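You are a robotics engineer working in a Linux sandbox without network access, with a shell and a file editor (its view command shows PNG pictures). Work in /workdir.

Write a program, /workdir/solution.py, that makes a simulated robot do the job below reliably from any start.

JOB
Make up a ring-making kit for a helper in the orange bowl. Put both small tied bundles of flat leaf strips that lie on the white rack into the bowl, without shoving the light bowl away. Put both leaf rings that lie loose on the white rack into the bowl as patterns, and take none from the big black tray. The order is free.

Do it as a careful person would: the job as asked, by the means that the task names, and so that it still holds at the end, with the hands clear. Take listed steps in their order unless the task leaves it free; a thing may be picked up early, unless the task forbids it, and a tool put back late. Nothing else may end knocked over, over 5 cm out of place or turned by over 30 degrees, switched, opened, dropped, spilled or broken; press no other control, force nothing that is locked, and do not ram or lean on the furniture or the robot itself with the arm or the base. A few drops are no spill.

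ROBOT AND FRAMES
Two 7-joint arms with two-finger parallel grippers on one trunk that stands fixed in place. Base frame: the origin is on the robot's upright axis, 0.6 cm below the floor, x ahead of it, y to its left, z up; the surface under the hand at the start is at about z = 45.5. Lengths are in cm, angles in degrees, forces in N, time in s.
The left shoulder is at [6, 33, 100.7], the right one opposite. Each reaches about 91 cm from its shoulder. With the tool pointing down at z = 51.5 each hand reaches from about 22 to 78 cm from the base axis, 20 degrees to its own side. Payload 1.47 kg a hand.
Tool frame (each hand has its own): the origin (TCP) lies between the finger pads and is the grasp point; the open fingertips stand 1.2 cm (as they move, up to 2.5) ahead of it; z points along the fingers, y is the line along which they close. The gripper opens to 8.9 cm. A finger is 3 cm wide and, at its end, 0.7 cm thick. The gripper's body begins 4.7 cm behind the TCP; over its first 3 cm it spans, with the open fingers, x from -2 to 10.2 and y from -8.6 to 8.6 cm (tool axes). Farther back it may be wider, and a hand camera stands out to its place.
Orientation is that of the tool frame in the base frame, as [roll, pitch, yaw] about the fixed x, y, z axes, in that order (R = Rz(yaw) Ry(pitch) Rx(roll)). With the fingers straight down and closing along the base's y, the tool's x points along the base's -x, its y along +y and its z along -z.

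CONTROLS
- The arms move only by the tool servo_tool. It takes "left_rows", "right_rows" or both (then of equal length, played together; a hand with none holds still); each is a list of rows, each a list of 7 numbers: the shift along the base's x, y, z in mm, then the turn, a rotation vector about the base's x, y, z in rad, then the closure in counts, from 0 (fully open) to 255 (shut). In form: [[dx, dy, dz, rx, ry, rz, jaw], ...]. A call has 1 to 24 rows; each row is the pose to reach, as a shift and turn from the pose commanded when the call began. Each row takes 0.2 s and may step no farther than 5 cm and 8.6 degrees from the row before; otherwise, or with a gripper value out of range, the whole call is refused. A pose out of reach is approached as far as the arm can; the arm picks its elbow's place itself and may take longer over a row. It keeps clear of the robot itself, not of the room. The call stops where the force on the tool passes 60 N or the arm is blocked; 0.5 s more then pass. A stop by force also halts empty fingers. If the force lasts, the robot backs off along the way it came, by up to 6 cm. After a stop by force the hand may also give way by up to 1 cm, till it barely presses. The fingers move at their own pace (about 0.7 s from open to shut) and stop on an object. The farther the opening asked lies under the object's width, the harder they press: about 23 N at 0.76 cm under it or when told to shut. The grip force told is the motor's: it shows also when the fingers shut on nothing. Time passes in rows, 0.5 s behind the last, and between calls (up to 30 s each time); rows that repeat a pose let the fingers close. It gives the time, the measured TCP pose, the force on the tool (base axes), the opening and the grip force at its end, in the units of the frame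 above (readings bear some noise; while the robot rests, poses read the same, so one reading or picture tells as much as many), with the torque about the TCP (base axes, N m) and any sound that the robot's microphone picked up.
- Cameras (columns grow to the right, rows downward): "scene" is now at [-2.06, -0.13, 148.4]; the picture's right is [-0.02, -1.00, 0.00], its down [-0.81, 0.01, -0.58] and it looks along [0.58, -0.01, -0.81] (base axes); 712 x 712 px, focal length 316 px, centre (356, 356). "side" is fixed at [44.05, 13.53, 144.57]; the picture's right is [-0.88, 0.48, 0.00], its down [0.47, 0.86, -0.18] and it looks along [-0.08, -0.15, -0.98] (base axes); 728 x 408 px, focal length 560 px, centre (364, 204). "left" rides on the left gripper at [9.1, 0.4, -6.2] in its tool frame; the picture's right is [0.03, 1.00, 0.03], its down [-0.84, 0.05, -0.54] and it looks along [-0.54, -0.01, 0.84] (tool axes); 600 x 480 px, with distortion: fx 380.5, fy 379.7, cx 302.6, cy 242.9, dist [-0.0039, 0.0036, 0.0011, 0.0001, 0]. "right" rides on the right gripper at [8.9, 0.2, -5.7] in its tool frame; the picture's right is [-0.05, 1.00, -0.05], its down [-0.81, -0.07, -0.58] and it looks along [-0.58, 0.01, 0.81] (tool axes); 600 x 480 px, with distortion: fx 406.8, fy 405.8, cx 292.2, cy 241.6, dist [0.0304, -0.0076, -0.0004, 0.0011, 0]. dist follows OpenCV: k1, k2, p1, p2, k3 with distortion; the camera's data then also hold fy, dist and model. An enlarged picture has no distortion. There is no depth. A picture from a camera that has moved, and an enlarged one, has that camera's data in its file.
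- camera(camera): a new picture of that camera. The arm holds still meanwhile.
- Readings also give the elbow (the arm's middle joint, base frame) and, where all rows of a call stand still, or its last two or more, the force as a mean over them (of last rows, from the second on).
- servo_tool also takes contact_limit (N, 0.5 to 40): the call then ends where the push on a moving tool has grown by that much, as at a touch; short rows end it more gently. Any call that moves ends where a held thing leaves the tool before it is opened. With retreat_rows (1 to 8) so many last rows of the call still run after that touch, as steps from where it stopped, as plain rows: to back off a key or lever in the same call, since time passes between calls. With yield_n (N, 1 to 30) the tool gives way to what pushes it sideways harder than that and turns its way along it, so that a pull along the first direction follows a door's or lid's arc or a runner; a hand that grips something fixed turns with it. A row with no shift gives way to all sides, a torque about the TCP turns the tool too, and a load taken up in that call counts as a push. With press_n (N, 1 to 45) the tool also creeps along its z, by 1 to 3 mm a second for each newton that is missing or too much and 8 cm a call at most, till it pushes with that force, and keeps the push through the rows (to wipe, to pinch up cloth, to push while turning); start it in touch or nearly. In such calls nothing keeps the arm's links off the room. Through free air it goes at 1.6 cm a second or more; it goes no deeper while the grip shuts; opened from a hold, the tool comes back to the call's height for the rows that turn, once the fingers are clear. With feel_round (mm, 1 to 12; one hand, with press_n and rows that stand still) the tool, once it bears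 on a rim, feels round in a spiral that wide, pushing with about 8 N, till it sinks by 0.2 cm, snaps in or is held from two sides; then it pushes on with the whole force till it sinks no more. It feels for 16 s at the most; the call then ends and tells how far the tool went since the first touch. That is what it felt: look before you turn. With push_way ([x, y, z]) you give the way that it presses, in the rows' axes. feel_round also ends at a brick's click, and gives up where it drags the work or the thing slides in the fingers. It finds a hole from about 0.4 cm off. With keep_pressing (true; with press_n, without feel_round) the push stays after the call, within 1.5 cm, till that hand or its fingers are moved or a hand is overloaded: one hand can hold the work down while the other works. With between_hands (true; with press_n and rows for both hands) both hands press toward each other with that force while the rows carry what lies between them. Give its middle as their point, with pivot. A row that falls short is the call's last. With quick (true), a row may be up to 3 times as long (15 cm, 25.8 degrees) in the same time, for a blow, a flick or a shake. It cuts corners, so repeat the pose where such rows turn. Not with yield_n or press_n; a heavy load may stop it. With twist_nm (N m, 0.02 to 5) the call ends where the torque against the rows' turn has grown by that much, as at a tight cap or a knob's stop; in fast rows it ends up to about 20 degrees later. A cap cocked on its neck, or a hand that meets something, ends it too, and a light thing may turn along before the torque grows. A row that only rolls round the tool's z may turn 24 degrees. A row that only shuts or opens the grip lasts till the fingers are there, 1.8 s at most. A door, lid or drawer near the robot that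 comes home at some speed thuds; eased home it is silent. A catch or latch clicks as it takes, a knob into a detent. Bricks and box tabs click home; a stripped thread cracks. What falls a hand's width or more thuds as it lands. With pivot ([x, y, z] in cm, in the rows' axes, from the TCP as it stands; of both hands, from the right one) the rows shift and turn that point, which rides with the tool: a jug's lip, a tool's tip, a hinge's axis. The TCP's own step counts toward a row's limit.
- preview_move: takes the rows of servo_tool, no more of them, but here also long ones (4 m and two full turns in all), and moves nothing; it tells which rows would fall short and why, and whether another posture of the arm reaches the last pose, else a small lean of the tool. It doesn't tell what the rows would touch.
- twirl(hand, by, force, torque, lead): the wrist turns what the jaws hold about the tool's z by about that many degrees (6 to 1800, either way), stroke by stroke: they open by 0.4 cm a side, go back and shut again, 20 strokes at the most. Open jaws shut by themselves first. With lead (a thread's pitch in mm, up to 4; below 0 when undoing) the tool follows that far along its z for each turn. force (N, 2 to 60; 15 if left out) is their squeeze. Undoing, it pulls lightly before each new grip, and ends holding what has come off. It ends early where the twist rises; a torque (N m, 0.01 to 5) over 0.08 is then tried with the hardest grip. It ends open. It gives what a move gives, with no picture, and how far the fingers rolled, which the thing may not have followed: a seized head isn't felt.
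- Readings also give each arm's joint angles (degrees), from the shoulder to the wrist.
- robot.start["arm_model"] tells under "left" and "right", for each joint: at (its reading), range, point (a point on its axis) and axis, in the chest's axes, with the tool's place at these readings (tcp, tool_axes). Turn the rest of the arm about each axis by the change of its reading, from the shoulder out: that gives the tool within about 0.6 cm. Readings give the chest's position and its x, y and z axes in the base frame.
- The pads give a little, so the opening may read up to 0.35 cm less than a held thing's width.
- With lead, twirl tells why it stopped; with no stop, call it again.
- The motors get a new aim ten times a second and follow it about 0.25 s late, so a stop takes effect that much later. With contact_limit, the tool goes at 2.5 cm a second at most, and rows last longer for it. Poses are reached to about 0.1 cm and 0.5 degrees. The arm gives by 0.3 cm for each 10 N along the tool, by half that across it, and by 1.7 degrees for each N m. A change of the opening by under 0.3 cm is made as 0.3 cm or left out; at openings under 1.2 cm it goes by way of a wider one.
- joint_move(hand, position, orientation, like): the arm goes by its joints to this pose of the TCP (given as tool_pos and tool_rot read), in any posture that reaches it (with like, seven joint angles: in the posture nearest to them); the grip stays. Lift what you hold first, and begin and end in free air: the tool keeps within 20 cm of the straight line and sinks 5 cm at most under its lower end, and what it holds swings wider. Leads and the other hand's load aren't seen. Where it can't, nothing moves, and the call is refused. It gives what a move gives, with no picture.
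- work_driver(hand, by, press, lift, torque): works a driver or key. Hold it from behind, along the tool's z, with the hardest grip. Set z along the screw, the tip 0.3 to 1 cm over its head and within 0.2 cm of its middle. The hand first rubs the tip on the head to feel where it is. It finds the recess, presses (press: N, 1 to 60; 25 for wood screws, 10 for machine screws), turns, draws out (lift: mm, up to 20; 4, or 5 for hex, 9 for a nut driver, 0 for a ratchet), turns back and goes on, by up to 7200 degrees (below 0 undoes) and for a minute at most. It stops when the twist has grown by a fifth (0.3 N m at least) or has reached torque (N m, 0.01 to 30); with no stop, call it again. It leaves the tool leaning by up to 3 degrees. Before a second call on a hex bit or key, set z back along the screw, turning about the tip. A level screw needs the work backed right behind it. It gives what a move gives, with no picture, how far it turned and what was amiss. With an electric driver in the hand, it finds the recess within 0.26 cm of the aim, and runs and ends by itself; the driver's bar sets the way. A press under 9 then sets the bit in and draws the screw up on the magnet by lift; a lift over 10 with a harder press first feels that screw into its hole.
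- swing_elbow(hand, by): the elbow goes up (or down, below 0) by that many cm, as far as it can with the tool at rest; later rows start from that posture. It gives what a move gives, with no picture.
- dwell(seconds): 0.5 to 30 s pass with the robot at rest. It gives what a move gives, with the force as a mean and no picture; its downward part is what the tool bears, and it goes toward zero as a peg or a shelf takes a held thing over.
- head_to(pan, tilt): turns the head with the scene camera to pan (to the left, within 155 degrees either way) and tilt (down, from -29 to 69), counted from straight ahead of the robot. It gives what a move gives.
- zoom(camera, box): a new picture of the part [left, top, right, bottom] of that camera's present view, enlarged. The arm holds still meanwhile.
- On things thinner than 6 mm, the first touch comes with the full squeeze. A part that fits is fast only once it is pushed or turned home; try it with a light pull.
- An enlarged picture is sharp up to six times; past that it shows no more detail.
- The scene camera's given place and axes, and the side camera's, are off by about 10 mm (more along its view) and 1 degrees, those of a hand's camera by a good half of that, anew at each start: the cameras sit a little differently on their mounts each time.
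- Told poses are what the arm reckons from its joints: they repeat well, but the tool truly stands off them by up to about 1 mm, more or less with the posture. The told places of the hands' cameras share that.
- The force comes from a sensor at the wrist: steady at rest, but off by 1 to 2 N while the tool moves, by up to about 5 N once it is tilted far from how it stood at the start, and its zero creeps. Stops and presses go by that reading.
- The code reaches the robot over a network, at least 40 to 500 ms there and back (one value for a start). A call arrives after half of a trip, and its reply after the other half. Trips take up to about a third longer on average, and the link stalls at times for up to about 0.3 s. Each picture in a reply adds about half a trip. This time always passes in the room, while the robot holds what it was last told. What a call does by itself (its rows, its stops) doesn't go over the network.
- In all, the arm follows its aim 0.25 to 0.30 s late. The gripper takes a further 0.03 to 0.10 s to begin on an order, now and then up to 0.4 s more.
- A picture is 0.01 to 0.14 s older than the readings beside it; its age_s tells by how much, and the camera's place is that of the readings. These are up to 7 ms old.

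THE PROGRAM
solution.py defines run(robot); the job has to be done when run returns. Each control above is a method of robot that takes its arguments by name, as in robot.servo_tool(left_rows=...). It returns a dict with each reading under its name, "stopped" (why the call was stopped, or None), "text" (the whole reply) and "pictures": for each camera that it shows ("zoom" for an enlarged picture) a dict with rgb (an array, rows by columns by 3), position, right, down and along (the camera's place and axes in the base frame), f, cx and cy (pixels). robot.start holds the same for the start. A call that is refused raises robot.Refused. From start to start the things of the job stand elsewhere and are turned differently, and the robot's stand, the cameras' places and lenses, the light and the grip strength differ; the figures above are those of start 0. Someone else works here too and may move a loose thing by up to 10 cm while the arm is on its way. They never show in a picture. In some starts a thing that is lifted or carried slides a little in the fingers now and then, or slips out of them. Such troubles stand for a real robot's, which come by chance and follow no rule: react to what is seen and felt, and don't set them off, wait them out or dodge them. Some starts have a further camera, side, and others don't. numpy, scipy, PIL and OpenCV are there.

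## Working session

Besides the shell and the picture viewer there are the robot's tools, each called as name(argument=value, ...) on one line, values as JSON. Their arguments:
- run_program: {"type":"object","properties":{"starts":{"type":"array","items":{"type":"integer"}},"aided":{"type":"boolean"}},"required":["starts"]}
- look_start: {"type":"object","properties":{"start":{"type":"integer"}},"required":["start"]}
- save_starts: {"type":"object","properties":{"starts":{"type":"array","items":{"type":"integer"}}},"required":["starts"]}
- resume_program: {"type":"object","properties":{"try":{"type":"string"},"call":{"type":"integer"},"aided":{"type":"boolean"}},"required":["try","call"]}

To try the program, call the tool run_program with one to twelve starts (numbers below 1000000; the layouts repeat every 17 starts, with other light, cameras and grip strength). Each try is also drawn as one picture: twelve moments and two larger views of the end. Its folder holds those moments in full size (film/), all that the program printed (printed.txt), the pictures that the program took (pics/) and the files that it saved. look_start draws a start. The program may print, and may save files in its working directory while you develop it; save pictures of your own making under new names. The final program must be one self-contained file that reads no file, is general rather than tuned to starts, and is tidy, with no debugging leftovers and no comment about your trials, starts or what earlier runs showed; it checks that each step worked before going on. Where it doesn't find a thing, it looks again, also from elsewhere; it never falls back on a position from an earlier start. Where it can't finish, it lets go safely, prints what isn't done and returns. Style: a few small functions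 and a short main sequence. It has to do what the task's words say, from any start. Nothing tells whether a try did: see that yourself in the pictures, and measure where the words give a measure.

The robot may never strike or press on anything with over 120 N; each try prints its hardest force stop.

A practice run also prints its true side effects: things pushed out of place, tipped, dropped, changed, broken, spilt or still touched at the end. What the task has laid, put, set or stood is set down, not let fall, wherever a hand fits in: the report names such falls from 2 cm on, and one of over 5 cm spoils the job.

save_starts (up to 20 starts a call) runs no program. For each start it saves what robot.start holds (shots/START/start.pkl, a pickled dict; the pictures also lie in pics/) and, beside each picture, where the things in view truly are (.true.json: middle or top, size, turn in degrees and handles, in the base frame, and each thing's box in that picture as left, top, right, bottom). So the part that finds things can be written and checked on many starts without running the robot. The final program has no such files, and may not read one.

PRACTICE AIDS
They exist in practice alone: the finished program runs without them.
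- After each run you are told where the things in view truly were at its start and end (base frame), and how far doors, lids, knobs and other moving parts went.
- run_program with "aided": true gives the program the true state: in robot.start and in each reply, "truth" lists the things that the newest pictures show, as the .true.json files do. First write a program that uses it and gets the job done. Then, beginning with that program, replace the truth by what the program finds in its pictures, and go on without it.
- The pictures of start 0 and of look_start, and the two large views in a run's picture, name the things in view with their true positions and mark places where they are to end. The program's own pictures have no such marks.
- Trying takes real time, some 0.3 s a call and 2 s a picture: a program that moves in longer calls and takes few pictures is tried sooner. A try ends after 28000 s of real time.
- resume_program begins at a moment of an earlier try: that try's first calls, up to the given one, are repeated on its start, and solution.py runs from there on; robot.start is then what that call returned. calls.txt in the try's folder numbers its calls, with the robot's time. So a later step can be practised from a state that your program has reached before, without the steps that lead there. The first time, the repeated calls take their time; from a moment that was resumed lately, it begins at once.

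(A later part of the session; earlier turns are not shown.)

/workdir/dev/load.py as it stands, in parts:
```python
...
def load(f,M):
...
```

```bash
cd /workdir && cat runs/013_start25/printed.txt | cut -c1-220 | head -150; ls runs/013_start25 | head -30
```

```text
  #4 t8 l [ 40.   35.4  73.  -85.9  -1.5  22.6] err 0.16 [ -13   13    1  148   44   32 -138] F [-0.6, 0.3, 0.2] open 8.88 0.0 
  #6 t11 l [  41.7   26.4   73.3 -148.4   -1.4   20.1] err 0.04 [  -5   20   10  136   11   43 -153] F [0.4, 0.5, 0.0] open 8.88 0.1 
  #8 t14 l [  41.5   17.2   73.4 -128.7   -1.    18.8] err 0.07 [   2   19   16  138   22   33 -132] F [-0.2, 0.1, 0.0] open 8.88 0.1 
  #10 t16 l [  42.4    6.6   73.4 -103.3    1.3   18.9] err 0.09 [  12   22   20  137   34   18 -105] F [-0.5, 0.4, -0.1] open 8.88 0.0 
  #12 t19 l [  52.8   -4.3   73.8 -150.2  -11.4   17.5] err 0.09 [  27   57   12   69    1   72 -114] F [0.2, 0.4, 0.3] open 8.88 0.1 
  #14 t22 l [  58.1    4.6   73.  -163.2   -2.9   23.5] err 0.22 [  15   59   15   67    0   74 -138] F [0.2, 0.4, -0.1] open 8.88 0.2 
  #16 t25 l [  53.7   23.1   73.3 -119.1   -2.5   20.4] err 0.13 [  -4   33   10  114   17   45 -127] F [-0.3, -0.1, 0.0] open 8.88 0.1 
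  #18 t28 l [ 60.6  20.4  72.4 -72.6   4.9  29.4] err 0.07 [  -8   37   18  117   52   18 -117] F [-0.9, 0.0, 0.0] open 8.88 0.1 
  #20 t30 l [ 64.5  10.9  73.1 -70.4   7.8  22.9] err 0.18 [ 16  42   5 106  39  16 -89] F [-0.3, 0.1, 0.1] open 8.88 0.0 
  #22 t34 l [  65.9    0.3   74.8 -105.     1.6    8.1] err 0.14 [ 28  56  -3  71  13  52 -86] F [-0.6, 0.5, 0.4] open 8.88 0.0 
bowl now [37.84 21.71 46.09]
   (weak ring [53.8 11.5 42.1] [ 9. 90.  0.] 0.48 )
   (weak ring [15.3 36.4 42.1] [-6. 90.  0.] 0.46 )
SITE left floor 40.35 bowl [37.84 21.71 46.09] 9.02 rim [41.4 -6.1 47.7] 275.0 mount [ 0.24  0.16 -0.34 -0.46  0.4   0.  ]
   ring [68.83  3.24 41.86] [-10.   0.   0.] 0.83
   ring [54.99  0.64 41.86] [3. 0. 0.] 0.77
   bundle [39.13  0.32 41.54] [-0.  0.  0.] 0.91
   bundle [40.73  7.91 41.54] [10.  0.  0.] 0.85
plan [ 67.9   3.8  44.3 320.4   4.   24. ] cost 3.88 strain 2.52 twist 14.0
preview every row is in reach
grip clearance [3.11 3.59 4.57 4.89] opening 5.06
  #25 t56 l [ 63.3   6.5  56.1 -39.6   4.   24. ] err 0.15 [ 25  70   6  91  45  -6 -60] F [-0.3, -0.1, 0.0] open 5.07 0.1 
bowl now None
close look #26 ring [68.71  3.25 41.86] [-5.  0.  0.] score 0.75 err [-0.09 -0.15 -0.14] yaw -87.0 tilt 0
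  #27 t57 l [ 65.5   5.2  50.2 -39.6   4.   24. ] err 0.10 [ 28  83   3  74  42  -2 -56] F [-0.4, 0.0, -0.2] open 5.07 0.0 
bowl now None
close look #28 ring [68.75  3.24 41.86] [-2.  0.  0.] score 0.64 err [-0.05 -0.16 -0.14] yaw -87.0 tilt 0
  #29 t61 l [ 67.8   3.8  44.3 -39.6   4.   24. ] err 0.11 [ 32 103  -9  45  43  10 -45] F [-0.5, -0.1, 0.4] open 5.07 0.1 
  #30 t63 l [ 67.7   3.7  44.2 -39.7   3.7  24.2] err 0.09 [ 33 103 -10  45  43  10 -44] F [-0.6, -0.6, 1.5] open 3.09 4.4 
  #31 t65 l [ 65.    5.4  51.6 -39.8   3.9  23.8] err 0.09 [ 28  80   3  78  47  -2 -60] F [-0.7, -0.2, -0.3] open 3.09 4.5 
lifted #32 tcp [64.94  5.52 51.6 ] | ring [65.9, 5.0, 49.3] yaw -87.0 tilt 1 z [47.8, 50.9]
plan [ 38.7  20.1  45.6 -99.8   3.9  23.8] cost 0.83 strain 0.08 twist 78.0
preview every row is in reach
release [ 0.91 -2.74 -3.2 ] [298.   0.   0.] toward -120.0 clear [1.3]
  #34 t70 l [ 38.7  20.1  51.9 -99.8   3.9  23.8] err 0.07 [ -24   68   24  135   -5  -16 -110] F [-0.7, 0.1, 0.0] open 3.09 3.8 
bowl now [37.8  21.74 46.09]
over bowl #35 tcp [38.7  20.05 51.83] | bowl [37.9, 21.8, 43.4] yaw -75.0 tilt 0 z [40.5, 46.3] | ring [38.7, 19.1, 49.5] yaw -147.0 tilt 1 z [48.0, 51.1]
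  #36 t74 l [ 38.7  20.1  45.6 -99.8   3.9  23.8] err 0.06 [ -23   80   21  125   -8  -16 -111] F [-0.4, -0.2, 0.0] open 3.09 4.6 
lowered #37 tcp [38.69 20.17 45.59] | bowl [37.9, 21.8, 43.4] yaw -75.0 tilt 0 z [40.5, 46.3] | ring [38.6, 19.1, 43.3] yaw -147.0 tilt 0 z [41.8, 44.8]
  #38 t76 l [ 38.7  20.2  45.6 -99.8   3.8  23.8] err 0.04 [ -23   80   21  125   -8  -16 -111] F [-0.6, -0.2, 0.2] open 4.35 0.0 
  #39 t78 l [ 38.7  21.8  49.3 -99.8   3.8  23.8] err 0.04 [ -26   73   22  132   -8  -15 -110] F [-0.7, -0.2, 0.1] open 4.35 0.1 
  #40 t81 l [ 38.8  25.4  57.6 -99.8   3.8  23.8] err 0.16 [ -36   56   26  143  -11   -8 -109] F [-0.7, 0.0, 0.2] open 4.35 0.1 
  #41 t83 l [  36.2   26.1   63.1 -125.6   10.8   14.9] err 0.11 [ -33   39   24  155  -22   -8 -119] F [-0.1, 0.7, 0.3] open 8.88 0.0 
  #43 t86 l [  44.9   27.4   61.5 -115.4  -12.2   31. ] err 0.08 [ -34   54   30  117   -8   42 -114] F [-0.1, 0.4, 0.0] open 8.88 0.1 
bowl now [37.84 21.75 46.09]
in bowl #44 ring [38.59 19.75 42.89] [305.   0.   0.] score 0.90 err [-0.11 -0.15  0.19] yaw -152.0 tilt 0
plan [ 55.    0.9  44.  227.9   4.    6. ] cost 0.18 strain 0.02 twist 99.0
preview every row is in reach
grip clearance [1.37 2.04 2.43 2.78] opening 5.05
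  #46 t93 l [  55.3    2.5   56.9 -132.1    4.     6. ] err 0.14 [ 12  66  18  93 -24  23 -90] F [0.0, -0.1, 0.8] open 5.07 0.0 
bowl now None
close look #47 ring [55.03  0.75 41.86] [-6.  0.  0.] score 0.84 err [ 0.03 -0.05 -0.14] yaw -97.0 tilt 0
  #48 t95 l [  55.2    1.8   50.5 -132.1    4.     6. ] err 0.09 [ 15  77  16  83 -25  21 -90] F [-0.3, 0.1, 0.1] open 5.07 0.1 
bowl now None
close look #49 ring [55.06  0.78 41.86] [-3.  0.  0.] score 0.90 err [ 0.06 -0.02 -0.14] yaw -97.0 tilt 0
  #50 t99 l [  55.1    1.    44.  -132.1    4.     6. ] err 0.04 [ 18  89  16  69 -24  22 -92] F [-0.3, 0.1, 0.3] open 5.07 0.1 
  #51 t100 l [  55.1    1.    44.  -131.8    4.1    5.9] err 0.11 [ 18  89  16  69 -24  22 -92] F [0.1, -0.5, 2.5] open 3.03 3.4 
  #52 t102 l [  55.3    1.9   51.5 -132.3    4.1    5.8] err 0.13 [ 15  75  16  84 -25  21 -90] F [-0.2, 0.1, 0.2] open 3.03 3.0 
lifted #53 tcp [55.27  1.92 51.34] | ring [55.2, 1.7, 49.3] yaw -101.0 tilt 4 z [47.7, 51.0]
plan [ 35.   21.8  45.6 -42.3   0.    0. ] cost 1.8 strain 0.17 twist 21.0
preview every row is in reach
release [-2.89 -0.03 -3.2 ] [87.  0.  0.] toward -119.0 clear [1.42]
  #55 t108 l [ 35.   21.8  52.  -42.3   0.    0. ] err 0.08 [ 19  59   4 141  10 -20 -31] F [0.0, -0.3, -0.3] open 2.97 1.6 
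bowl now [37.79 21.78 46.09]
over bowl #56 tcp [34.93 21.77 52.  ] | bowl [37.9, 21.8, 43.4] yaw -75.0 tilt 0 z [40.5, 46.3] | ring [35.1, 21.8, 49.6] yaw -20.0 tilt 7 z [47.8, 51.4] | ring [38.7, 19.9, 42.7] yaw -152.0 tilt 0 z [41.2, 44.2]
  #57 t112 l [ 34.9  21.8  45.6 -42.3   0.    0. ] err 0.09 [ 18  72   4 131   9 -23 -30] F [0.2, 0.1, 0.4] open 2.97 2.1 
lowered #58 tcp [34.94 21.92 45.59] | bowl [37.9, 21.8, 43.4] yaw -75.0 tilt 0 z [40.5, 46.3] | ring [35.0, 21.9, 43.2] yaw -20.0 tilt 7 z [41.4, 45.0] | ring [38.7, 19.9, 42.7] yaw -152.0 tilt 0 z [41.2, 44.2]
  #59 t114 l [ 34.9  21.9  45.6 -41.9   0.   -0. ] err 0.03 [ 18  72   4 131   9 -23 -30] F [-0.1, 0.2, 0.2] open 4.23 0.1 
  #60 t116 l [ 34.9  21.9  49.6 -41.9   0.   -0. ] err 0.13 [ 19  64   4 137   9 -21 -30] F [0.0, 0.0, 0.1] open 4.23 0.1 
  #61 t118 l [ 35.   21.9  57.6 -41.9   0.   -0. ] err 0.12 [ 19  46   4 149  10 -15 -30] F [-0.1, 0.2, 0.1] open 4.23 0.1 
  #62 t122 l [  36.2   26.1   63.1 -125.5   10.8   14.9] err 0.17 [-35  42  19 149 -63  -5 -84] F [0.0, 0.2, -0.1] open 8.88 0.1 
  #64 t125 l [  44.9   27.4   61.5 -115.3  -12.2   31. ] err 0.20 [-49  64  44 116 -32  47 -98] F [-0.3, 0.3, 0.0] open 8.88 0.0 
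bowl now [37.84 21.76 46.09]
in bowl #65 ring [35.64 21.95 42.89] [59.  0.  0.] score 0.88 err [ 0.14 -0.05  0.19] yaw -22.0 tilt 0
in bowl #65 ring [38.53 19.79 42.89] [314.   0.   0.] score 0.89 err [-0.17 -0.11  0.19] yaw -152.0 tilt 0
plan [ 40.8   7.6  43.7 189.7  -8.    0. ] cost 0.53 strain 0.09 twist 134.0
preview every row is in reach
grip clearance [1.26 1.99 2.27 2.85] opening 4.84
  #67 t130 l [  41.1    5.8   56.5 -170.3   -8.     0. ] err 0.05 [  2  62  34 112 -72  38 -82] F [0.3, 0.1, 0.1] open 4.89 0.0 
bowl now [37.87 21.8  46.09]
close look #68 bundle [40.94  8.03 41.54] [9. 0. 0.] score 0.90 err [ 0.04  0.03 -0.16] yaw 9.0 tilt 0
  #69 t132 l [  41.1    6.8   50.1 -170.3   -8.     0. ] err 0.05 [  4  72  29 105 -78  35 -80] F [0.1, 0.2, -0.1] open 4.89 0.1 
bowl now None
close look #70 bundle [40.88  8.03 41.54] [9. 0. 0.] score 0.87 err [-0.02  0.03 -0.16] yaw 9.0 tilt 0
  #71 t136 l [  40.9    7.7   43.7 -170.3   -8.     0. ] err 0.05 [  7  82  24  96 -81  32 -79] F [0.4, 0.3, 0.1] open 4.89 0.0 
  #72 t138 l [  40.9    7.8   43.7 -170.    -7.9   -0. ] err 0.06 [  7  82  24  97 -81  32 -79] F [0.6, 0.0, 2.6] open 3.27 27.7 
  #73 t140 l [  41.1    6.8   51.1 -170.    -7.9   -0. ] err 0.19 [  4  71  29 106 -77  36 -80] F [-0.1, 0.3, -0.5] open 3.27 27.9 
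lifted #74 tcp [41.21  6.67 51.02] | ndle [41.2, 6.9, 49.0] yaw 10.0 tilt 1 z [47.8, 50.3]
plan [  40.1   19.6   48.4 -115.4   -7.9   14.2] cost 2.56 strain 0.0 twist 94.0
preview every row is in reach
release [ 1.75 -2.55 -0.07] [ 66.   0. -14.] toward -119.0 clear [2.06]
  #76 t146 l [  40.1   19.6   53.1 -115.4   -7.9   14.2] err 0.08 [-26  66  28 122 -61  21 -62] F [0.3, 0.1, -0.5] open 3.15 27.6 
bowl now [37.79 21.77 46.09]
over bowl #77 tcp [40.05 19.71 53.08] | bowl [37.9, 21.8, 43.4] yaw -75.0 tilt 0 z [40.5, 46.3] | ndle [39.6, 19.4, 51.1] yaw 67.0 tilt 15 z [47.9, 54.3] | ring [35.5, 22.0, 42.7] yaw -22.0 tilt 0 z [41.2, 44.2] | ring [
  #78 t149 l [  40.    19.6   48.4 -115.4   -7.9   14.2] err 0.08 [-22  74  24 115 -63  18 -62] F [-0.2, 0.3, -0.3] open 3.15 28.0 
lowered #79 tcp [39.93 19.54 48.38] | bowl [37.9, 21.8, 43.4] yaw -75.0 tilt 0 z [40.5, 46.3] | ndle [39.5, 19.2, 46.4] yaw 67.0 tilt 15 z [43.2, 49.6] | ring [35.5, 22.0, 42.7] yaw -22.0 tilt 0 z [41.2, 44.2] | ring [38
  #80 t151 l [  39.9   19.5   48.4 -115.5   -8.    14. ] err 0.03 [-22  74  24 115 -63  18 -62] F [-0.4, 0.1, 0.3] open 4.05 0.1 
  #81 t153 l [  40.9   20.2   52.2 -115.5   -8.    14. ] err 0.07 [-26  68  28 120 -60  22 -64] F [0.0, 0.3, 0.2] open 4.05 0.1 
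  #82 t155 l [  42.8   21.6   60.4 -115.5   -8.    14. ] err 0.03 [-35  56  38 126 -52  30 -71] F [-0.3, 0.2, 0.2] open 4.05 0.1 
  #83 t157 l [  36.2   26.1   63.1 -125.5   10.8   14.9] err 0.08 [-42  45  24 145 -83   0 -68] F [-0.6, 0.0, 0.1] open 8.88 0.2 
  #85 t160 l [  44.9   27.4   61.5 -115.3  -12.2   31. ] err 0.15 [-52  66  46 116 -35  48 -96] F [-0.1, 0.1, 0.0] open 8.88 0.1 
bowl now [37.87 21.79 46.09]
in bowl #86 bundle [39.51 19.49 45.56] [ 65.   0. -20.] score 0.94 err [ 0.01 -0.01 -0.34] yaw 65.0 tilt 17
plan [ 39.1   0.6  43.7 180.    8.    0. ] cost 0.55 strain 0.16 twist 136.0
preview every row is in reach
grip clearance [1.58 2.54 3.5  3.93] opening 4.84
  #88 t166 l [  39.1    2.4   56.5 -180.     8.     0. ] err 0.03 [ -5  66  35 116 -87  24 -82] F [-0.1, 0.2, 0.6] open 4.89 0.1 
bowl now None
close look #89 bundle [39.28  0.44 41.54] [0. 0. 0.] score 0.91 err [-0.02 -0.06 -0.16] yaw 180.0 tilt 0
  #90 t167 l [  39.3    1.6   50.1 -180.     8.     0. ] err 0.07 [  1  76  30 106 -93  22 -79] F [0.2, -0.4, 0.3] open 4.89 0.1 
bowl now None
close look #91 bundle [39.3   0.45 41.54] [-0.  0.  0.] score 0.92 err [-0.   -0.05 -0.16] yaw 180.0 tilt 0
  #92 t172 l [  39.3    0.7   43.7 -180.     8.     0. ] err 0.02 [  4  88  28  94 -95  20 -80] F [-0.4, 0.1, 0.2] open 4.89 0.0 
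  #93 t173 l [  39.3    0.8   43.7 -180.     8.     0.2] err 0.04 [  4  88  28  94 -95  20 -80] F [0.0, 0.6, 2.5] open 3.33 28.1 
  #94 t175 l [  39.4    1.8   51.1 -180.     8.1    0.2] err 0.07 [ -1  75  31 108 -93  22 -79] F [-0.3, 0.4, -0.5] open 3.33 27.9 
lifted #95 tcp [39.33  1.8  50.99] | ndle [39.3, 1.6, 49.0] yaw -180.0 tilt 0 z [47.7, 50.2]
plan [  34.9   22.9   48.5 -127.3    7.8   14.4] cost 2.68 strain 0.07 twist 108.0
preview every row is in reach
release [-3.06  0.44  0.09] [ 51.   0. -14.] toward -119.0 clear [1.28]
  #97 t181 l [  34.9   22.9   53.  -127.3    7.8   14.4] err 0.04 [ -36   68   23  127 -114    8  -38] F [-0.9, -0.1, -0.5] open 3.21 28.3 
bowl now [37.91 21.81 46.09]
over bowl #98 tcp [34.96 22.86 53.04] | ndle [34.8, 22.2, 51.0] yaw -129.0 tilt 15 z [47.9, 54.2] | bowl [37.9, 21.8, 43.4] yaw -75.0 tilt 0 z [40.5, 46.3] | ndle [39.5, 19.5, 45.9] yaw 65.0 tilt 17 z [42.5, 49.3] | ring
  #99 t185 l [  35.    22.9   48.5 -127.3    7.8   14.4] err 0.07 [ -36   77   22  120 -119   10  -37] F [-0.3, 0.1, -0.7] open 3.21 27.9 
lowered #100 tcp [35.03 22.88 48.53] | ndle [34.8, 22.3, 46.5] yaw -129.0 tilt 15 z [43.4, 49.7] | bowl [37.9, 21.8, 43.4] yaw -75.0 tilt 0 z [40.5, 46.3] | ndle [39.5, 19.5, 45.9] yaw 65.0 tilt 17 z [42.5, 49.3] | ring 
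  #101 t187 l [  35.    22.9   48.5 -127.3    7.8   14.4] err 0.10 [ -36   77   22  120 -119   10  -37] F [-0.3, -0.1, 0.5] open 3.99 0.4 
  #102 t189 l [  35.2   23.9   52.4 -127.3    7.8   14.4] err 0.07 [ -36   68   21  126 -114    7  -40] F [-0.3, 0.1, 0.2] open 3.99 0.2 
  #103 t191 l [  35.6   26.3   60.5 -127.3    7.8   14.4] err 0.10 [-31  46  15 144 -75  -4 -73] F [-0.6, 0.0, 0.3] open 3.99 0.2 
  #104 t192 l [  36.3   26.1   63.1 -125.3   10.8   15. ] err 0.09 [-37  43  19 146 -75  -5 -74] F [-0.4, 0.2, 0.3] open 8.85 0.1 
  #106 t195 l [  45.    27.5   61.5 -115.2  -12.2   31. ] err 0.06 [-51  66  46 115 -35  48 -96] F [-0.4, 0.1, 0.3] open 8.85 0.1 
bowl now [37.88 21.81 46.09]
in bowl #107 bundle [35.04 22.21 45.39] [ 52.   0. -15.] score 0.93 err [-0.06 -0.09 -0.51] yaw -129.0 tilt 15
in bowl #107 bundle [39.45 19.53 45.51] [ 65.   0. -19.] score 0.93 err [-0.05  0.03 -0.39] yaw 65.0 tilt 17
Both rings and both bundles are in the bowl.
calls.txt
film
film.png
pics
printed.txt
site023.pkl
solution.py
v003.pkl
v005.pkl
v007.pkl
v009.pkl
v011.pkl
v013.pkl
v015.pkl
v017.pkl
v019.pkl
v021.pkl
v023.pkl
v026.pkl
v028.pkl
v032.pkl
v035.pkl
v037.pkl
v042.pkl
v044.pkl
v047.pkl
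v049.pkl
v053.pkl
v056.pkl
v058.pkl
```

```bash
cd /workdir && sed -n 345,560p dev/main.py
```

```text
    length, angle, cells = best
    if length < 5:
        raise Trouble("the tray's rim is not in the pictures")
    edge = rim + unit(angle) * (np.median(cells[:, 0]) - 0.9)
    return np.r_[edge[:2], floor + np.median(cells[:, 1])], angle


class Site:
    """The workplace as measured: the rack's height, the bowl, the tray's rim, the room round them, the things."""
    CELL, REACH, TALL = 0.5, 60, 19.0

    def __init__(self, views, bowl, rim, heading):
        self.bowl = fit_bowl(views, bowl)
        if self.bowl is None:
            raise Trouble("the bowl is not in the hand's pictures")
        self.floor = rack_height(views, rim - 12 * unit(heading) + 10 * back_of(bowl, heading), self.bowl)
        points, votes = point_cloud(views, self.floor)
        self.rim, self.heading = fit_tray(points[votes >= 3], self.floor, rim, heading)
        self.back = back_of(self.bowl, self.heading)
        self.centre = np.r_[(self.rim - 15 * unit(self.heading) + 15 * self.back)[:2], self.floor]
        self.grid = level_grid(self.centre, self.REACH, self.CELL)
        self.room = self.CELL * ndimage.distance_transform_edt(~self.map_tall(points, votes))
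        self.things = []
        self.update(views)

    def map_tall(self, points, votes):
        """Where the crate, the plants and the wall stand; what wasn't seen to be low counts as tall."""
        low, high = np.zeros((2, *self.grid.shape[:2]), bool)
        raised = points[:, 2] > self.floor + 4.2
        low[self.cells(points[~raised])] = high[self.cells(points[raised & (votes >= 3)])] = True
        low = ndimage.binary_opening(ndimage.binary_closing(low, iterations=2), iterations=2)
        known = (((self.grid - self.bowl.top) @ self.back < -self.bowl.radius) | (self.past_rim(self.grid) > -2)
                 | (self.from_bowl(self.grid) < self.bowl.radius + 3))
        tall = ndimage.binary_opening(~(low | known), iterations=5)
        tall |= ndimage.binary_dilation(tall, iterations=8) & high & ~known
        return ndimage.binary_closing(np.pad(tall, 6, "edge"), iterations=6)[6:-6, 6:-6] & ~known

    def follow_bowl(self, views):
        """Find the bowl anew, with what it holds; False if the views show too little of it."""
        bowl = fit_bowl(views, self.bowl, known_size=True)
        dbg("bowl now", bowl and bowl.top.round(2)) #DBG
        if bowl:
            for thing in self.things:
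                thing.centre = thing.centre + (bowl.top - self.bowl.top) * self.over_bowl(thing.centre)
            for view in views:
                view.discount_bowl(bowl)
            self.bowl = bowl
        return bowl is not None

    def update(self, views):
        """Find all things anew. Those that were put into the bowl and are hidden there still count."""
        if not self.follow_bowl(views):
            raise Trouble("the bowl is no longer in sight")
        known, self.things = {kind: self.in_bowl(kind) for kind in SIZES}, []
        found = find_things(views, self)
        for kind in SIZES:
            seen = [thing for thing in found if thing.kind == kind]
            inside = [thing for thing in seen if self.contains(thing)]
            if len(inside) <= len(known[kind]):
                seen = known[kind] + [thing for thing in seen if thing not in inside]
            self.things += seen[:WANTED]

    def contains(self, thing):
        return self.from_bowl(thing.centre) < self.bowl.radius - thing.size[0] / 4

    def in_bowl(self, kind):
        return [thing for thing in self.things if thing.kind == kind and self.contains(thing)]

    def missing(self):
        return [kind for kind in SIZES for _ in range(WANTED - len(self.in_bowl(kind)))]

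    def without(self, thing):
        site = copy.copy(self)
        site.things = [other for other in self.things if other is not thing]
        return site

    def cells(self, points):
        index = np.rint((points[..., :2] - self.grid[0, 0, :2]) / self.CELL).astype(int)
        return tuple(np.moveaxis(np.clip(index, 0, len(self.grid) - 1), -1, 0))

    def past_rim(self, points):
        return (points - self.rim) @ unit(self.heading)

    def from_bowl(self, points):
        return np.linalg.norm((points - self.bowl.top)[..., :2], axis=-1)

    def over_bowl(self, points):
        return self.from_bowl(points) < self.bowl.radius

    def bowl_inside(self, points):
        return self.floor + (self.bowl.top[2] - self.floor) * np.interp(self.from_bowl(points) / self.bowl.radius, *BOWL_PROFILE)

    def in_sight(self, view, point):
        """Whether a point lies in a view with neither the tray nor the bowl's wall before it."""
        def at_height(z):
            return point + (view.eye - point) * (z - point[2]) / (view.eye[2] - point[2])

        return (sample(view.valid, view.project(point[None, None]))[0, 0] > 0.5
                and self.past_rim(at_height(self.rim[2])) < -0.2
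                and self.over_bowl(at_height(self.bowl.top[2])) == self.over_bowl(point))

    def clearance(self, poses, shape):
        """For each pose, how near points that ride with the tool come to anything."""
        points = poses[:, None, :3] + shape @ tool_axes(poses).transpose(0, 2, 1)
        past, z = self.past_rim(points), points[..., 2]
        return np.min([np.maximum(-past, z - self.rim[2] - np.clip(0.35 * past, 0, 4.5)),
                       np.maximum(self.from_bowl(points) - self.bowl.radius, z - self.bowl_inside(points)),
                       np.maximum(self.room[self.cells(points)], z - self.floor - self.TALL) - 0.5,
                       *(thing.distance(points) + 0.6 for thing in self.things)], axis=(0, 2))


# ---------------------------------------------------------------- rings and bundles

@dataclass(eq=False)
class Thing:
    kind: str
    centre: np.ndarray
    angles: np.ndarray  # heading, roll and pitch; a ring on its side has a roll of 90
    size: np.ndarray
    score: float = 0.0

    def points(self):
        return self.centre + (SHAPES[self.kind] * self.size / 2) @ turn(self.angles).T

    def distance(self, points):
        local = (points - self.centre) @ turn(self.angles)
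        if self.kind == "ring":
            local[..., 0] = np.hypot(local[..., 0], local[..., 1])
        return np.max(abs(local) - self.size / 2, -1)

    def top_under(self, points):
        """The height of its upper face under some points; 0 beside it."""
        normal = turn(self.angles * [1, 0, 1])[:, 2]
        middle = points - np.outer((points - self.centre) @ normal / normal[2], UP)
        return (middle[:, 2] + self.size[2] / 2) * (self.distance(middle) < 0.3)

    def resting(self, site, others=()):
        """The thing let down on the rack, or on the bowl and what is in it."""
        points, ground = self.points(), site.floor
        if site.over_bowl(self.centre):
            ground = np.max([site.bowl_inside(points), *(other.top_under(points) for other in others)], 0)
        return replace(self, centre=self.centre + UP * np.max(ground - points[:, 2]))


def likeness(views, site, thing):
    """How well a thing's silhouette matches the leaf colour in the views; 1 at best."""
    points, total, weight = thing.points(), 0, 0
    neighbours = [other.points() for other in site.things if other.distance(points).min() < 4]
    for view in views:
        pixels = view.project(points)
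        zoom = 9 * np.linalg.norm(thing.centre - view.eye) / view.lens[0, 0]
        shift = 10 - zoom * pixels.min(0)
        outline = zoom * pixels + shift
        leaf, seen = cv2.split(cv2.warpAffine(view.layers, np.c_[zoom * np.eye(2), shift],
                                              np.minimum(outline.max(0) + 11, 400).astype(int)))
        shape = filled(outline, leaf.shape)
        window = cv2.blur(shape.astype(np.float32), (17, 17)) > 0.03
        for other in neighbours:
            window &= shape >= filled(zoom * view.project(other) + shift, leaf.shape)
        if thing.kind == "ring" and not site.over_bowl(thing.centre):
            shape -= cv2.erode(filled(outline[::2], leaf.shape) & filled(outline[1::2], leaf.shape), None)
        used = window & (seen > 0.99)
        if used.sum() > 200:
            spread = np.cov(cv2.GaussianBlur(shape.astype(np.float32), (0, 0), 1.1)[used], leaf[used])
            share = used.sum() / window.sum()
            total += share * spread[0, 1] / np.sqrt((spread[0, 0] + 1e-3) * (spread[1, 1] + 1e-4))
            weight += share
    return total / max(weight, 0.5 * min(len(views), 3))


def tie_clarity(views, bundle):
    """How clearly a string crosses the middle of a bundle's upper face; 1 at best."""
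    top = bundle.centre + bundle.size / 2 * UP
    face = blend(views, [v.greenness for v in views], level_grid(top, 3, 0.05, bundle.angles[0])[:, 44:77:4])
    dip = ndimage.maximum_filter(ndimage.grey_closing(face, (21, 1)) - face, (7, 1))
    return min(ndimage.gaussian_filter1d(np.median(dip, 1), 3)[20:-20].max() / 0.055, 1)


def settle(views, site, thing, propped=False):
    """Shift and turn a thing till it fits the views; one that may be propped up can rise and slope too."""
    def changed(step):
        x, y, spin, rise, slope = np.r_[step, 0, 0][:5]
        return replace(thing, centre=thing.centre + [x, y, rise],
                       angles=thing.angles + np.array([spin, 0, slope]) * 100 / thing.size[0])

    free = 5 if propped else 3
    fit = minimize(lambda step: -likeness(views, site, changed(step)), np.zeros(free), method="Nelder-Mead",
                   options={"initial_simplex": 0.2 * free * (np.eye(free + 1, free) - 0.2),
                            "xatol": 0.05, "fatol": 0.003, "maxfev": 10 * free ** 2})
    fitted = changed(fit.x)
    return replace(fitted, score=-fit.fun * (tie_clarity(views, fitted) if thing.kind == "bundle" else 1))


def stances(kind, size):
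    """A thing in all its headings, for each way that it can lie, and how much doubt that way deserves."""
    def turned(roll, step):
        return [Thing(kind, np.zeros(3), np.array([heading, roll, 0.0]), size) for heading in range(0, 180, step)]

    return [(turned(0, 180), 0), (turned(90, 30), 0.08)] if kind == "ring" else [(turned(0, 6), 0)]


def rough_places(views, site, shapes):
    """Where on the open rack and in the bowl the footprint of one of the shapes matches the leaf colour."""
    cell, model = 0.25, shapes[0]
    grid = level_grid(site.centre + 0.6 * model.size * UP, 42, cell)
    grid[site.over_bowl(grid), 2] = replace(model, centre=site.bowl.top).resting(site).centre[2]
    leaf = blend(views, [view.layers[..., 0] for view in views], grid) * (site.past_rim(grid) < 2)
    open_rack = (site.past_rim(grid) < 0.5) & (site.room[site.cells(grid)] > 0)
    scores = []
    for shape in shapes:
        beyond = shape.distance(level_grid(np.zeros(3), model.size[0] / 2 + 2, cell))
        wall = (beyond < 0.2) & ((beyond > -0.5) | (len(shapes) > 1))
        air = ~wall & (beyond < 1.5) & (abs(beyond) > 0.9)
        scores.append(cv2.filter2D(leaf, -1, wall / wall.sum() - air / air.sum()) * open_rack)
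    best, which = np.max(scores, 0), np.argmax(scores, 0)
    peaks = map(tuple, np.argwhere((best == ndimage.maximum_filter(best, 13)) & (best > 0.02)))
```

```bash
cd /workdir && sed -n 560,765p dev/main.py; cat dev/dbg.py
```

```text
    peaks = map(tuple, np.argwhere((best == ndimage.maximum_filter(best, 13)) & (best > 0.02)))
    return [replace(shapes[which[at]], centre=grid[at]).resting(site)
            for at in sorted(peaks, key=lambda at: -best[at])[:12 if model.kind == "ring" else 4]]


def find_things(views, site):
    """The bundles and rings on the open rack and in the bowl, the surest of each kind first."""
    def apart(thing):
        return all(other.distance(thing.centre) > 0.8 for other in found)

    found = []
    for kind in ("bundle", "ring"):
        fitted = []
        for shapes, doubt in stances(kind, SIZES[kind] * site.bowl.radius / 10):
            for guess in filter(apart, rough_places(views, site, shapes)):
                clear = [view for view in views if site.in_sight(view, guess.centre)]
                if len(clear) >= 2:
                    thing = settle(clear, site, guess)
                    fitted.append(replace(thing, score=thing.score - doubt))
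                    if kind == "bundle" and thing.score < 0.75:
                        thing = settle(clear, site, replace(thing, centre=thing.centre + UP), propped=True)
                        fitted.append(replace(thing, score=thing.score - 0.05))
        for thing in sorted(fitted, key=lambda t: -t.score):
            if thing.score > 0.56 and apart(thing):
                found.append(thing)
            elif thing.score > 0.45 and apart(thing): dbg("   (weak", thing.kind, thing.centre.round(1), thing.angles.round(), round(thing.score, 2), ")") #DBG
    return found


# ---------------------------------------------------------------- the arms

def hand_shape(opening):
    """Points on the outside of the fingers, the gripper's body and its camera, in the tool frame."""
    def chain(*points):
        return np.concatenate([np.linspace(a, b, 5) for a, b in zip(points, points[1:])])

    lead, half = tip_lead(opening), opening / 2
    knuckle = np.array([0.8, 5.6 + 0.36 * opening, -3.8 - 0.38 * opening])
    side = chain((1.5, half, lead), (1.5, half + 0.7, lead), (1.5, half + 1.3, lead - 2), (1.5, half + 1.3, lead - 4.3),
                 knuckle, knuckle - 3 * UP, (3.8, 4.4, -15), (5, 5, -26))
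    camera = chain((-5.7, 1.7, -8.5), (-2.4, 1.7, -4.7), (11, 1.7, -4.7), (11, 1.7, -10.5))
    half_hand = np.concatenate([side, side * [0, 1, 1], side * [-1, 1, 1], camera])
    return np.concatenate([half_hand, half_hand * [1, -1, 1]])


def backed_off(poses, distance):
    return poses - np.asarray(distance)[..., None] * (tool_axes(poses)[..., 2] @ np.eye(3, 6))


def raised(pose, z):
    return backed_off(pose, (pose[2] - z) / tool_axes(pose)[2, 2])


def steps(stops, length):
    """Poses in short steps along some stops, without the first."""
    legs = []
    for a, b in zip(stops, stops[1:]):
        count = max(np.linalg.norm(b[:3] - a[:3]) / length, np.linalg.norm(b[3:] - a[3:]) / 6.5, 1)
        legs.append(np.linspace(a, b, int(np.ceil(count)) + 1)[1:])
    return np.concatenate(legs)


class Arm:
    def __init__(self, robot, side):
        self.robot, self.side, self.reading = robot, side, robot.start
        self.sign = 1 if side == "left" else -1
        self.shoulder = np.array([6.0, 33.0 * self.sign, 100.7])
        self.asked_opening, self.mount, self.white = FULL_OPENING, None, None

    def read(self, name):
        return self.reading[f"{self.side}_{name}"]

    @property
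    def pose(self):
        axes = Rotation.from_euler("xyz", self.read("tool_rot"), degrees=True).as_matrix()
        return np.r_[self.read("tool_pos"), angles_of(axes * [1, -1, -1])]

    def holds(self):
        return self.read("grip_force") > 1 and self.read("opening") > 1.5

    def twist(self, poses):
        return self.sign * wrap(bearing(poses[..., :3] - self.shoulder) - poses[..., 3])

    def strain(self, poses):
        """0 for an easy pose, 1 and more where the arm is stretched or its wrist bent or twisted far."""
        along = tool_axes(poses)[..., 2]
        span = poses[..., :3] - 24.7 * along - self.shoulder
        axial, radial = np.sum(span * along, -1), np.linalg.norm(np.cross(span, along), axis=-1) - 7.6
        excess = [(np.hypot(axial, radial) - 59) / 3, (50 - np.degrees(np.arctan2(radial, axial))) / 30,
                  (abs(self.twist(poses) - 60) - 50) / 80, (abs(self.twist(poses)) - 150) / 15]
        return np.sum(np.maximum(excess, 0) ** 2, 0)

    def unwound(self, stops):
        """The present pose and the stops, with headings that don't wind the wrist past its end."""
        stops = np.array([self.pose, *stops])
        stops[:, 3] = bearing(stops[:, :3] - self.shoulder) - self.sign * self.twist(stops)
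        return stops

    def rows(self, poses):
        turns = Rotation.from_matrix(tool_axes(poses) @ tool_axes(self.pose).T).as_rotvec()
        jaw = np.clip(255 * (1 - self.asked_opening / FULL_OPENING), 0, 255)
        return {f"{self.side}_rows": np.c_[10 * (poses - self.pose)[:, :3], turns, np.full(len(poses), jaw)].tolist()}

    def can_go(self, stops):
        path = steps(self.unwound(stops), 4)
        text = self.robot.preview_move(**self.rows(path[::-(len(path) // 24 + 1)][::-1]))["text"]
        dbg("preview", text[:200]) #DBG
        return "would fall short" not in text

    def go(self, *stops, opening=None, step=4.5, **limits):
        """Move along the stops; raises Trouble where the move is cut short."""
        if opening is not None:
            self.asked_opening = opening
        path = steps(self.unwound(stops), step)
        for first in range(0, len(path), 24):
            self.reading = self.robot.servo_tool(**self.rows(path[first:first + 24]), **limits)
            dbg_move(self, path[first:first + 24][-1]) #DBG
            if self.reading["stopped"]:
                raise Trouble(self.reading["stopped"])

    def set_fingers(self, opening):
        self.go(self.pose, self.pose, opening=opening)

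    def withdraw(self, z):
        """Draw the hand back along its fingers, up to height z."""
        if self.pose[2] < z:
            self.go(raised(self.pose, z), step=2.5)

    def let_go(self, floor):
        """Lower whatever is held till it touches, open the fingers and draw back."""
        with contextlib.suppress(Trouble, self.robot.Refused):
            if self.holds():
                self.go(np.r_[self.pose[:2], floor + 3, self.pose[3:]], contact_limit=3)
        with contextlib.suppress(Trouble, self.robot.Refused):
            self.set_fingers(self.read("opening") + 1.2)
            self.withdraw(floor + 24)

    def park(self):
        """Go aside and up, out of the head camera's view."""
        pose = np.array([42, 45 * self.sign, 85, -100 * self.sign, 0, 0.0])
        orientation = Rotation.from_matrix(tool_axes(pose)).as_euler("xyz", degrees=True)
        try:
            self.reading = self.robot.joint_move(hand=self.side, position=pose[:3].tolist(),
                                                 orientation=orientation.tolist(), like=[-18, 0, 0, 140, 0, 40, -118])
        except self.robot.Refused:
            self.go(np.r_[self.pose[:2], pose[2], self.pose[3:]], pose)

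    def picture(self):
        view = View(self.robot.camera(camera=self.side)["pictures"][self.side])
        view.mask_fingers(self.pose, self.read("opening"))
        if self.mount is not None:
            view.remount(self.mount)
            view.classify(self.white)
        return view

    def look(self, eye, target, twist):
        """Take a picture of a target from a place, with about that twist of the wrist."""
        headings = bearing(eye - self.shoulder) - self.sign * np.arange(twist, 20, -5)
        along = (target - eye) / np.linalg.norm(target - eye) @ turn(np.outer(headings, [1, 0, 0]))
        poses = np.c_[np.tile(eye, (len(headings), 1)), headings, np.degrees(np.arctan2(along[:, 1], -along[:, 2])),
                      CAMERA_AIM + np.degrees(np.arcsin(along[:, 0]))]
        poses[:, :3] -= tool_axes(poses) @ CAMERA_ON_TOOL
        self.go(poses[np.argmin(self.strain(poses) + 0.2 * np.arange(len(poses)))], opening=FULL_OPENING)
        return self.picture()

    def survey(self, outlooks):
        """Take pictures from several places; the first time, calibrate the camera on them."""
        views = [self.look(*outlook) for outlook in outlooks]
        if self.mount is None:
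            self.mount, self.white = mount_error(views), np.median([view.white() for view in views], 0)
            for view in views:
                view.remount(self.mount)
                view.classify(self.white)
        return views


# ---------------------------------------------------------------- planning

def route(arm, site, goal, shape):
    """The stops of the lowest way over the rack on which the hand and its load stay clear."""
    start, end = arm.unwound([goal])
    depth = np.r_[((end - start)[:3] @ site.back) * site.back, (end - start)[3:] / 2]
    enough = min(1, site.clearance(np.array([start, end]), shape).min()) - 0.1
    for rise, via in itertools.product((0, 1.5, 3, 5, 9, 14), ((start + end) / 2, end - depth, start + depth)):
        stops = np.array([start, via, end])
        stops[:, 2] = np.maximum(stops[:, 2], min(start[2], end[2]) + rise)
        if site.clearance(steps(stops, 1.5), shape).min() > enough:
            return [*stops, end]
    raise OutOfReach(f"the {arm.side} hand's way is barred")


def best_way(arm, site, poses, costs, hovers, shape):
    """The index of the cheapest pose that the arm can get to, and the stops up to the place over it."""
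    costs = costs + arm.strain(poses) + arm.strain(hovers) / 2
    for _ in range(10):
        best = np.argmin(costs)
        if not costs[best] < HOPELESS:
            break
        dbg("plan", poses[best].round(1), "cost", costs[best].round(2), "strain", arm.strain(poses[best]).round(2), "twist", arm.twist(poses[best]).round()) #DBG
        with contextlib.suppress(OutOfReach):
            stops = route(arm, site, hovers[best], shape)
            if arm.can_go([*stops, poses[best]]):
                return best, stops
        costs += 3 * (abs(wrap(poses[:, 3] - poses[best, 3])) < 25) * (np.linalg.norm(poses[:, 4:] - poses[best, 4:], axis=1) < 8)
        costs[best] = np.inf
    raise OutOfReach("no clear way for this hand")


# debugging aids
import pickle as _pickle
np.set_printoptions(suppress=True, linewidth=220)
_S = {"truth": [], "log": [], "n": 0, "last": {}}

def dbg(*a): print(*a)

class _Spy:
    def __init__(s, robot): s._r = robot; s.start = robot.start; s.Refused = robot.Refused
    def __getattr__(s, name):
        f = getattr(s._r, name)
        def g(**kw):
            r = f(**kw); _S["n"] += 1
            if r.get("pictures"):
                if "truth" in r: _S["truth"] = r["truth"]
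                _pickle.dump(dict(r, reading=_S["last"]), open("v%03d.pkl" % _S["n"], "wb"))
            elif "left_tool_pos" in r or "right_tool_pos" in r: _S["last"] = {k: v for k, v in r.items() if k != "truth"}
            return r
        return g

def dbg_start(robot): return _Spy(robot)

def dbg_move(arm, goal):
    r = arm.reading
    snd = [v for k, v in r.items() if "sound" in k or "hear" in k]
    print("  #%d t%.0f" % (_S["n"], r["clock"]), arm.side[0], goal.round(1), "err %.2f" % np.linalg.norm(arm.pose[:3] - goal[:3]), np.round(arm.read("joint angles")).astype(int), "F", arm.read("wrist_force"), "open", arm.read("opening"), arm.read("grip_force"), r["stopped"] or "", *snd)

def _task():
    return [t for t in _S["truth"] if t["name"] in ("leaf ring", "fresh strip bundle", "orange bowl")]

def dbg_thing(tag, t):
    c = [u for u in _task() if t.kind in u["name"]]
    u = min(c, key=lambda u: np.linalg.norm(u["centre"] - t.centre)) if c else None
    print(tag, "#%d" % _S["n"], t.kind, t.centre.round(2), t.angles.round(), "score %.2f" % t.score, *(("err", (t.centre - u["centre"]).round(2), "yaw", u["yaw"], "tilt", u["tilt"]) if u else ()))

def dbg_look(arm, tag):
    if not LOOKS: return
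    arm.picture(); dbg_truth(arm, tag)

def dbg_truth(arm, tag):
    p = arm.pose[:3]
    print(tag, "#%d" % _S["n"], "tcp", p, *["| %s %s yaw %s tilt %s z %s" % (t["name"][-4:], t["centre"], t["yaw"], t["tilt"], t["foot_top_z"]) for t in _task() if np.linalg.norm((t["centre"] - p)[:2]) < 6])

def dbg_site(site, arm):
    print("SITE", arm.side, "floor %.2f" % site.floor, "bowl", site.bowl.top.round(2), round(site.bowl.radius, 2), "rim", site.rim.round(1), site.heading, "mount", arm.mount.round(2))
    for t in site.things: print("  ", t.kind, t.centre.round(2), t.angles.round(), round(t.score, 2))
    d = dict(site.__dict__); d["bowl"] = site.bowl.__dict__; d["things"] = [t.__dict__ for t in site.things]
    _pickle.dump(dict(site=d, mount=arm.mount, white=arm.white, side=arm.side), open("site%03d.pkl" % _S["n"], "wb"))
```

View /workdir/runs/013_start25/film.png

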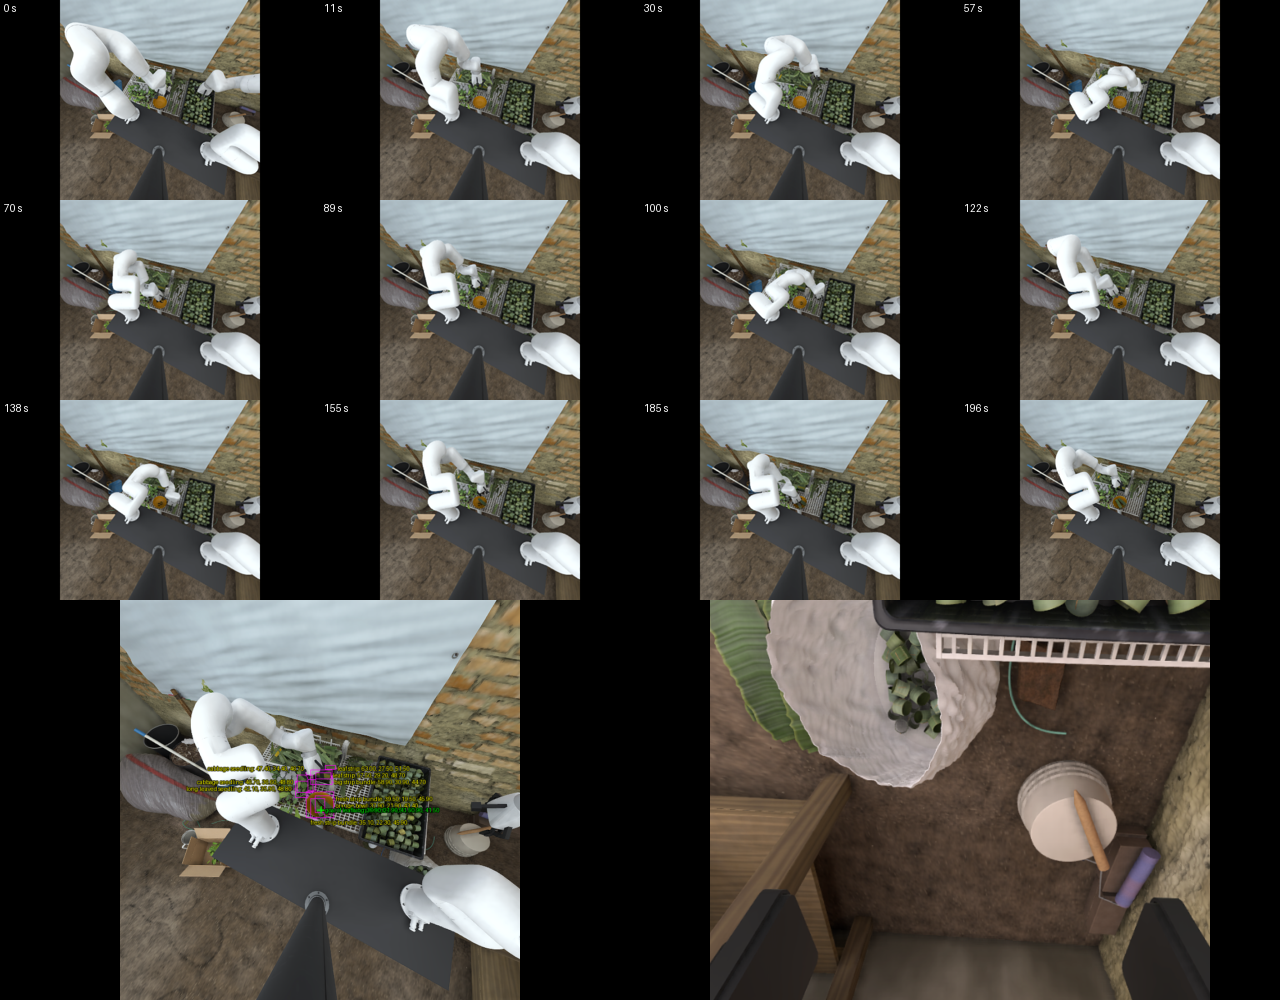

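```bash
cd /workdir && cat > /tmp/a.py <<'E'
import pickle,glob,numpy as np,sys
run=sys.argv[1]
for f in sorted(glob.glob(f'runs/{run}/v*.pkl')):
    d=pickle.load(open(f,'rb'))
    t=d.get('truth',[])
    s=[(tuple(x['centre'])) for x in t if x['name'] in sys.argv[2:]]
    print(f[-7:-4],s)
print({x['name'] for x in t})
E
python3 /tmp/a.py 013_start25 "leaf strip" "strip"| cut -c1-260
```

```text
003 [(57.9, 50.7, 49.7), (60.1, 50.3, 50.5), (61.8, 37.6, 50.9), (59.3, 43.4, 48.8), (59.8, 42.4, 48.6), (66.2, 45.1, 51.5), (59.6, 35.8, 48.8)]
005 [(61.8, 37.6, 50.9), (59.6, 35.8, 48.8), (59.3, 43.4, 48.8), (59.8, 42.4, 48.6), (59.8, 27.5, 48.7)]
007 [(59.8, 27.5, 48.7), (63.2, 25.8, 51.2), (59.6, 35.8, 48.8), (61.8, 37.6, 50.9), (66.2, 26.0, 51.4), (65.4, 32.8, 51.4), (65.1, 34.1, 51.2)]
009 [(63.2, 25.8, 51.2), (59.8, 27.5, 48.7), (66.2, 26.0, 51.4), (59.6, 35.8, 48.8), (68.2, 25.2, 50.8), (65.4, 32.8, 51.4), (56.7, 11.9, 40.9), (58.3, 13.7, 41.3), (61.8, 37.6, 50.9), (65.1, 34.1, 51.2)]
011 [(56.7, 11.9, 40.9)]
013 []
015 [(71.3, 22.1, 51.8), (63.2, 25.8, 51.2), (66.2, 26.0, 51.4), (70.3, 24.7, 51.6), (68.2, 25.2, 50.8), (56.7, 11.9, 40.9), (64.6, 11.7, 41.4), (58.3, 13.7, 41.3)]
017 [(63.2, 25.8, 51.2), (66.2, 26.0, 51.4), (59.8, 27.5, 48.7), (65.4, 32.8, 51.4), (68.2, 25.2, 50.8), (65.1, 34.1, 51.2), (69.0, 28.1, 51.3), (70.3, 24.7, 51.6), (69.6, 25.9, 51.0), (65.3, 35.7, 51.6), (61.8, 37.6, 50.9)]
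019 [(63.2, 25.8, 51.2), (66.2, 26.0, 51.4), (71.3, 22.1, 51.8), (68.2, 25.2, 50.8), (70.3, 24.7, 51.6), (69.6, 25.9, 51.0), (69.0, 28.1, 51.3), (71.6, 29.4, 52.5), (59.8, 27.5, 48.7), (65.4, 32.8, 51.4), (65.1, 34.1, 51.2)]
021 [(71.3, 22.1, 51.8), (70.3, 24.7, 51.6), (66.2, 26.0, 51.4), (63.2, 25.8, 51.2), (68.2, 25.2, 50.8), (69.6, 25.9, 51.0), (69.0, 28.1, 51.3), (71.6, 29.4, 52.5), (77.8, 25.8, 52.0), (76.7, 28.1, 52.3), (59.8, 27.5, 48.7)]
023 [(71.3, 22.1, 51.8)]
026 [(64.6, 11.7, 41.4), (64.4, 1.7, 40.6), (68.5, 7.6, 40.6), (67.9, 14.5, 42.0), (65.7, 15.3, 41.8), (69.4, 14.4, 42.2), (58.3, 13.7, 41.3), (67.6, 13.5, 40.8), (72.1, 11.0, 41.8), (56.7, 11.9, 40.9)]
028 [(64.4, 1.7, 40.6), (68.5, 7.6, 40.6), (64.6, 11.7, 41.4), (72.1, 11.0, 41.8), (67.9, 14.5, 42.0), (67.6, 13.5, 40.8), (69.4, 14.4, 42.2), (72.4, 12.0, 41.5), (65.7, 15.3, 41.8), (73.5, 13.5, 42.6)]
032 [(68.5, 7.6, 40.6), (64.3, 1.6, 40.6), (64.6, 11.7, 41.4), (72.1, 11.0, 41.8), (67.9, 14.5, 42.0), (67.6, 13.5, 40.8), (69.4, 14.4, 42.2), (65.7, 15.3, 41.8), (72.4, 12.0, 41.5), (73.5, 13.5, 42.6)]
035 [(44.9, 27.9, 40.6), (57.5, 29.2, 48.7), (56.6, 11.9, 40.9), (57.5, 13.3, 40.7), (58.3, 13.7, 41.2)]
037 [(44.9, 27.9, 40.6), (56.6, 11.9, 40.9), (57.5, 29.2, 48.7), (58.3, 13.7, 41.2)]
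042 [(44.9, 27.9, 40.6), (57.5, 29.2, 48.7), (55.8, 38.7, 48.8)]
044 [(57.5, 29.2, 48.7), (55.8, 38.7, 48.8), (63.0, 27.5, 51.5), (57.6, 37.6, 48.6), (44.9, 27.9, 40.6), (62.9, 34.3, 51.3), (63.0, 35.7, 51.1)]
047 [(56.6, 11.9, 40.9), (64.3, 1.6, 40.6), (58.3, 13.7, 41.2), (57.5, 13.3, 40.7)]
049 [(64.3, 1.6, 40.6), (56.6, 11.9, 40.9), (57.5, 13.3, 40.7), (58.3, 13.7, 41.2)]
053 [(64.3, 1.6, 40.6), (56.6, 11.9, 40.9), (57.5, 13.3, 40.7), (58.3, 13.7, 41.2)]
056 [(44.9, 27.9, 40.6), (57.5, 29.2, 48.7)]
058 [(44.9, 27.9, 40.6)]
063 [(44.9, 27.9, 40.6), (57.5, 29.2, 48.7), (55.8, 38.7, 48.8)]
065 [(57.5, 29.2, 48.7), (55.8, 38.7, 48.8), (57.6, 37.6, 48.6), (63.0, 27.5, 51.5), (44.9, 27.9, 40.6), (62.9, 34.3, 51.3)]
068 [(56.6, 11.9, 40.9), (57.5, 13.3, 40.7)]
070 [(56.6, 11.9, 40.9), (57.5, 13.3, 40.7), (58.3, 13.7, 41.2)]
074 [(56.6, 11.9, 40.9), (58.3, 13.7, 41.2)]
077 [(44.9, 27.9, 40.6), (57.5, 29.2, 48.7), (56.6, 11.9, 40.9), (58.3, 13.7, 41.2)]
079 [(44.9, 27.9, 40.6), (56.6, 11.9, 40.9), (57.5, 29.2, 48.7), (58.3, 13.7, 41.2)]
084 [(44.9, 27.9, 40.6), (57.5, 29.2, 48.7), (55.8, 38.7, 48.8)]
086 [(57.5, 29.2, 48.7), (55.8, 38.7, 48.8), (57.6, 37.6, 48.6), (63.0, 27.5, 51.5), (44.9, 27.9, 40.6), (62.9, 34.3, 51.3), (63.0, 35.7, 51.1)]
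089 []
091 []
095 []
098 [(44.9, 27.9, 40.6), (57.5, 29.2, 48.7)]
100 [(44.9, 27.9, 40.6)]
105 [(44.9, 27.9, 40.6), (57.5, 29.2, 48.7), (55.8, 38.7, 48.8)]
107 [(57.5, 29.2, 48.7), (55.8, 38.7, 48.8), (63.0, 27.5, 51.5), (57.6, 37.6, 48.6), (44.9, 27.9, 40.6), (62.9, 34.3, 51.3), (63.0, 35.7, 51.1)]
{'orange bowl', 'fresh strip bundle', 'big strip bundle', 'leaf strip', 'leaf ring', 'long-leaved seedling', 'cabbage seedling'}
```

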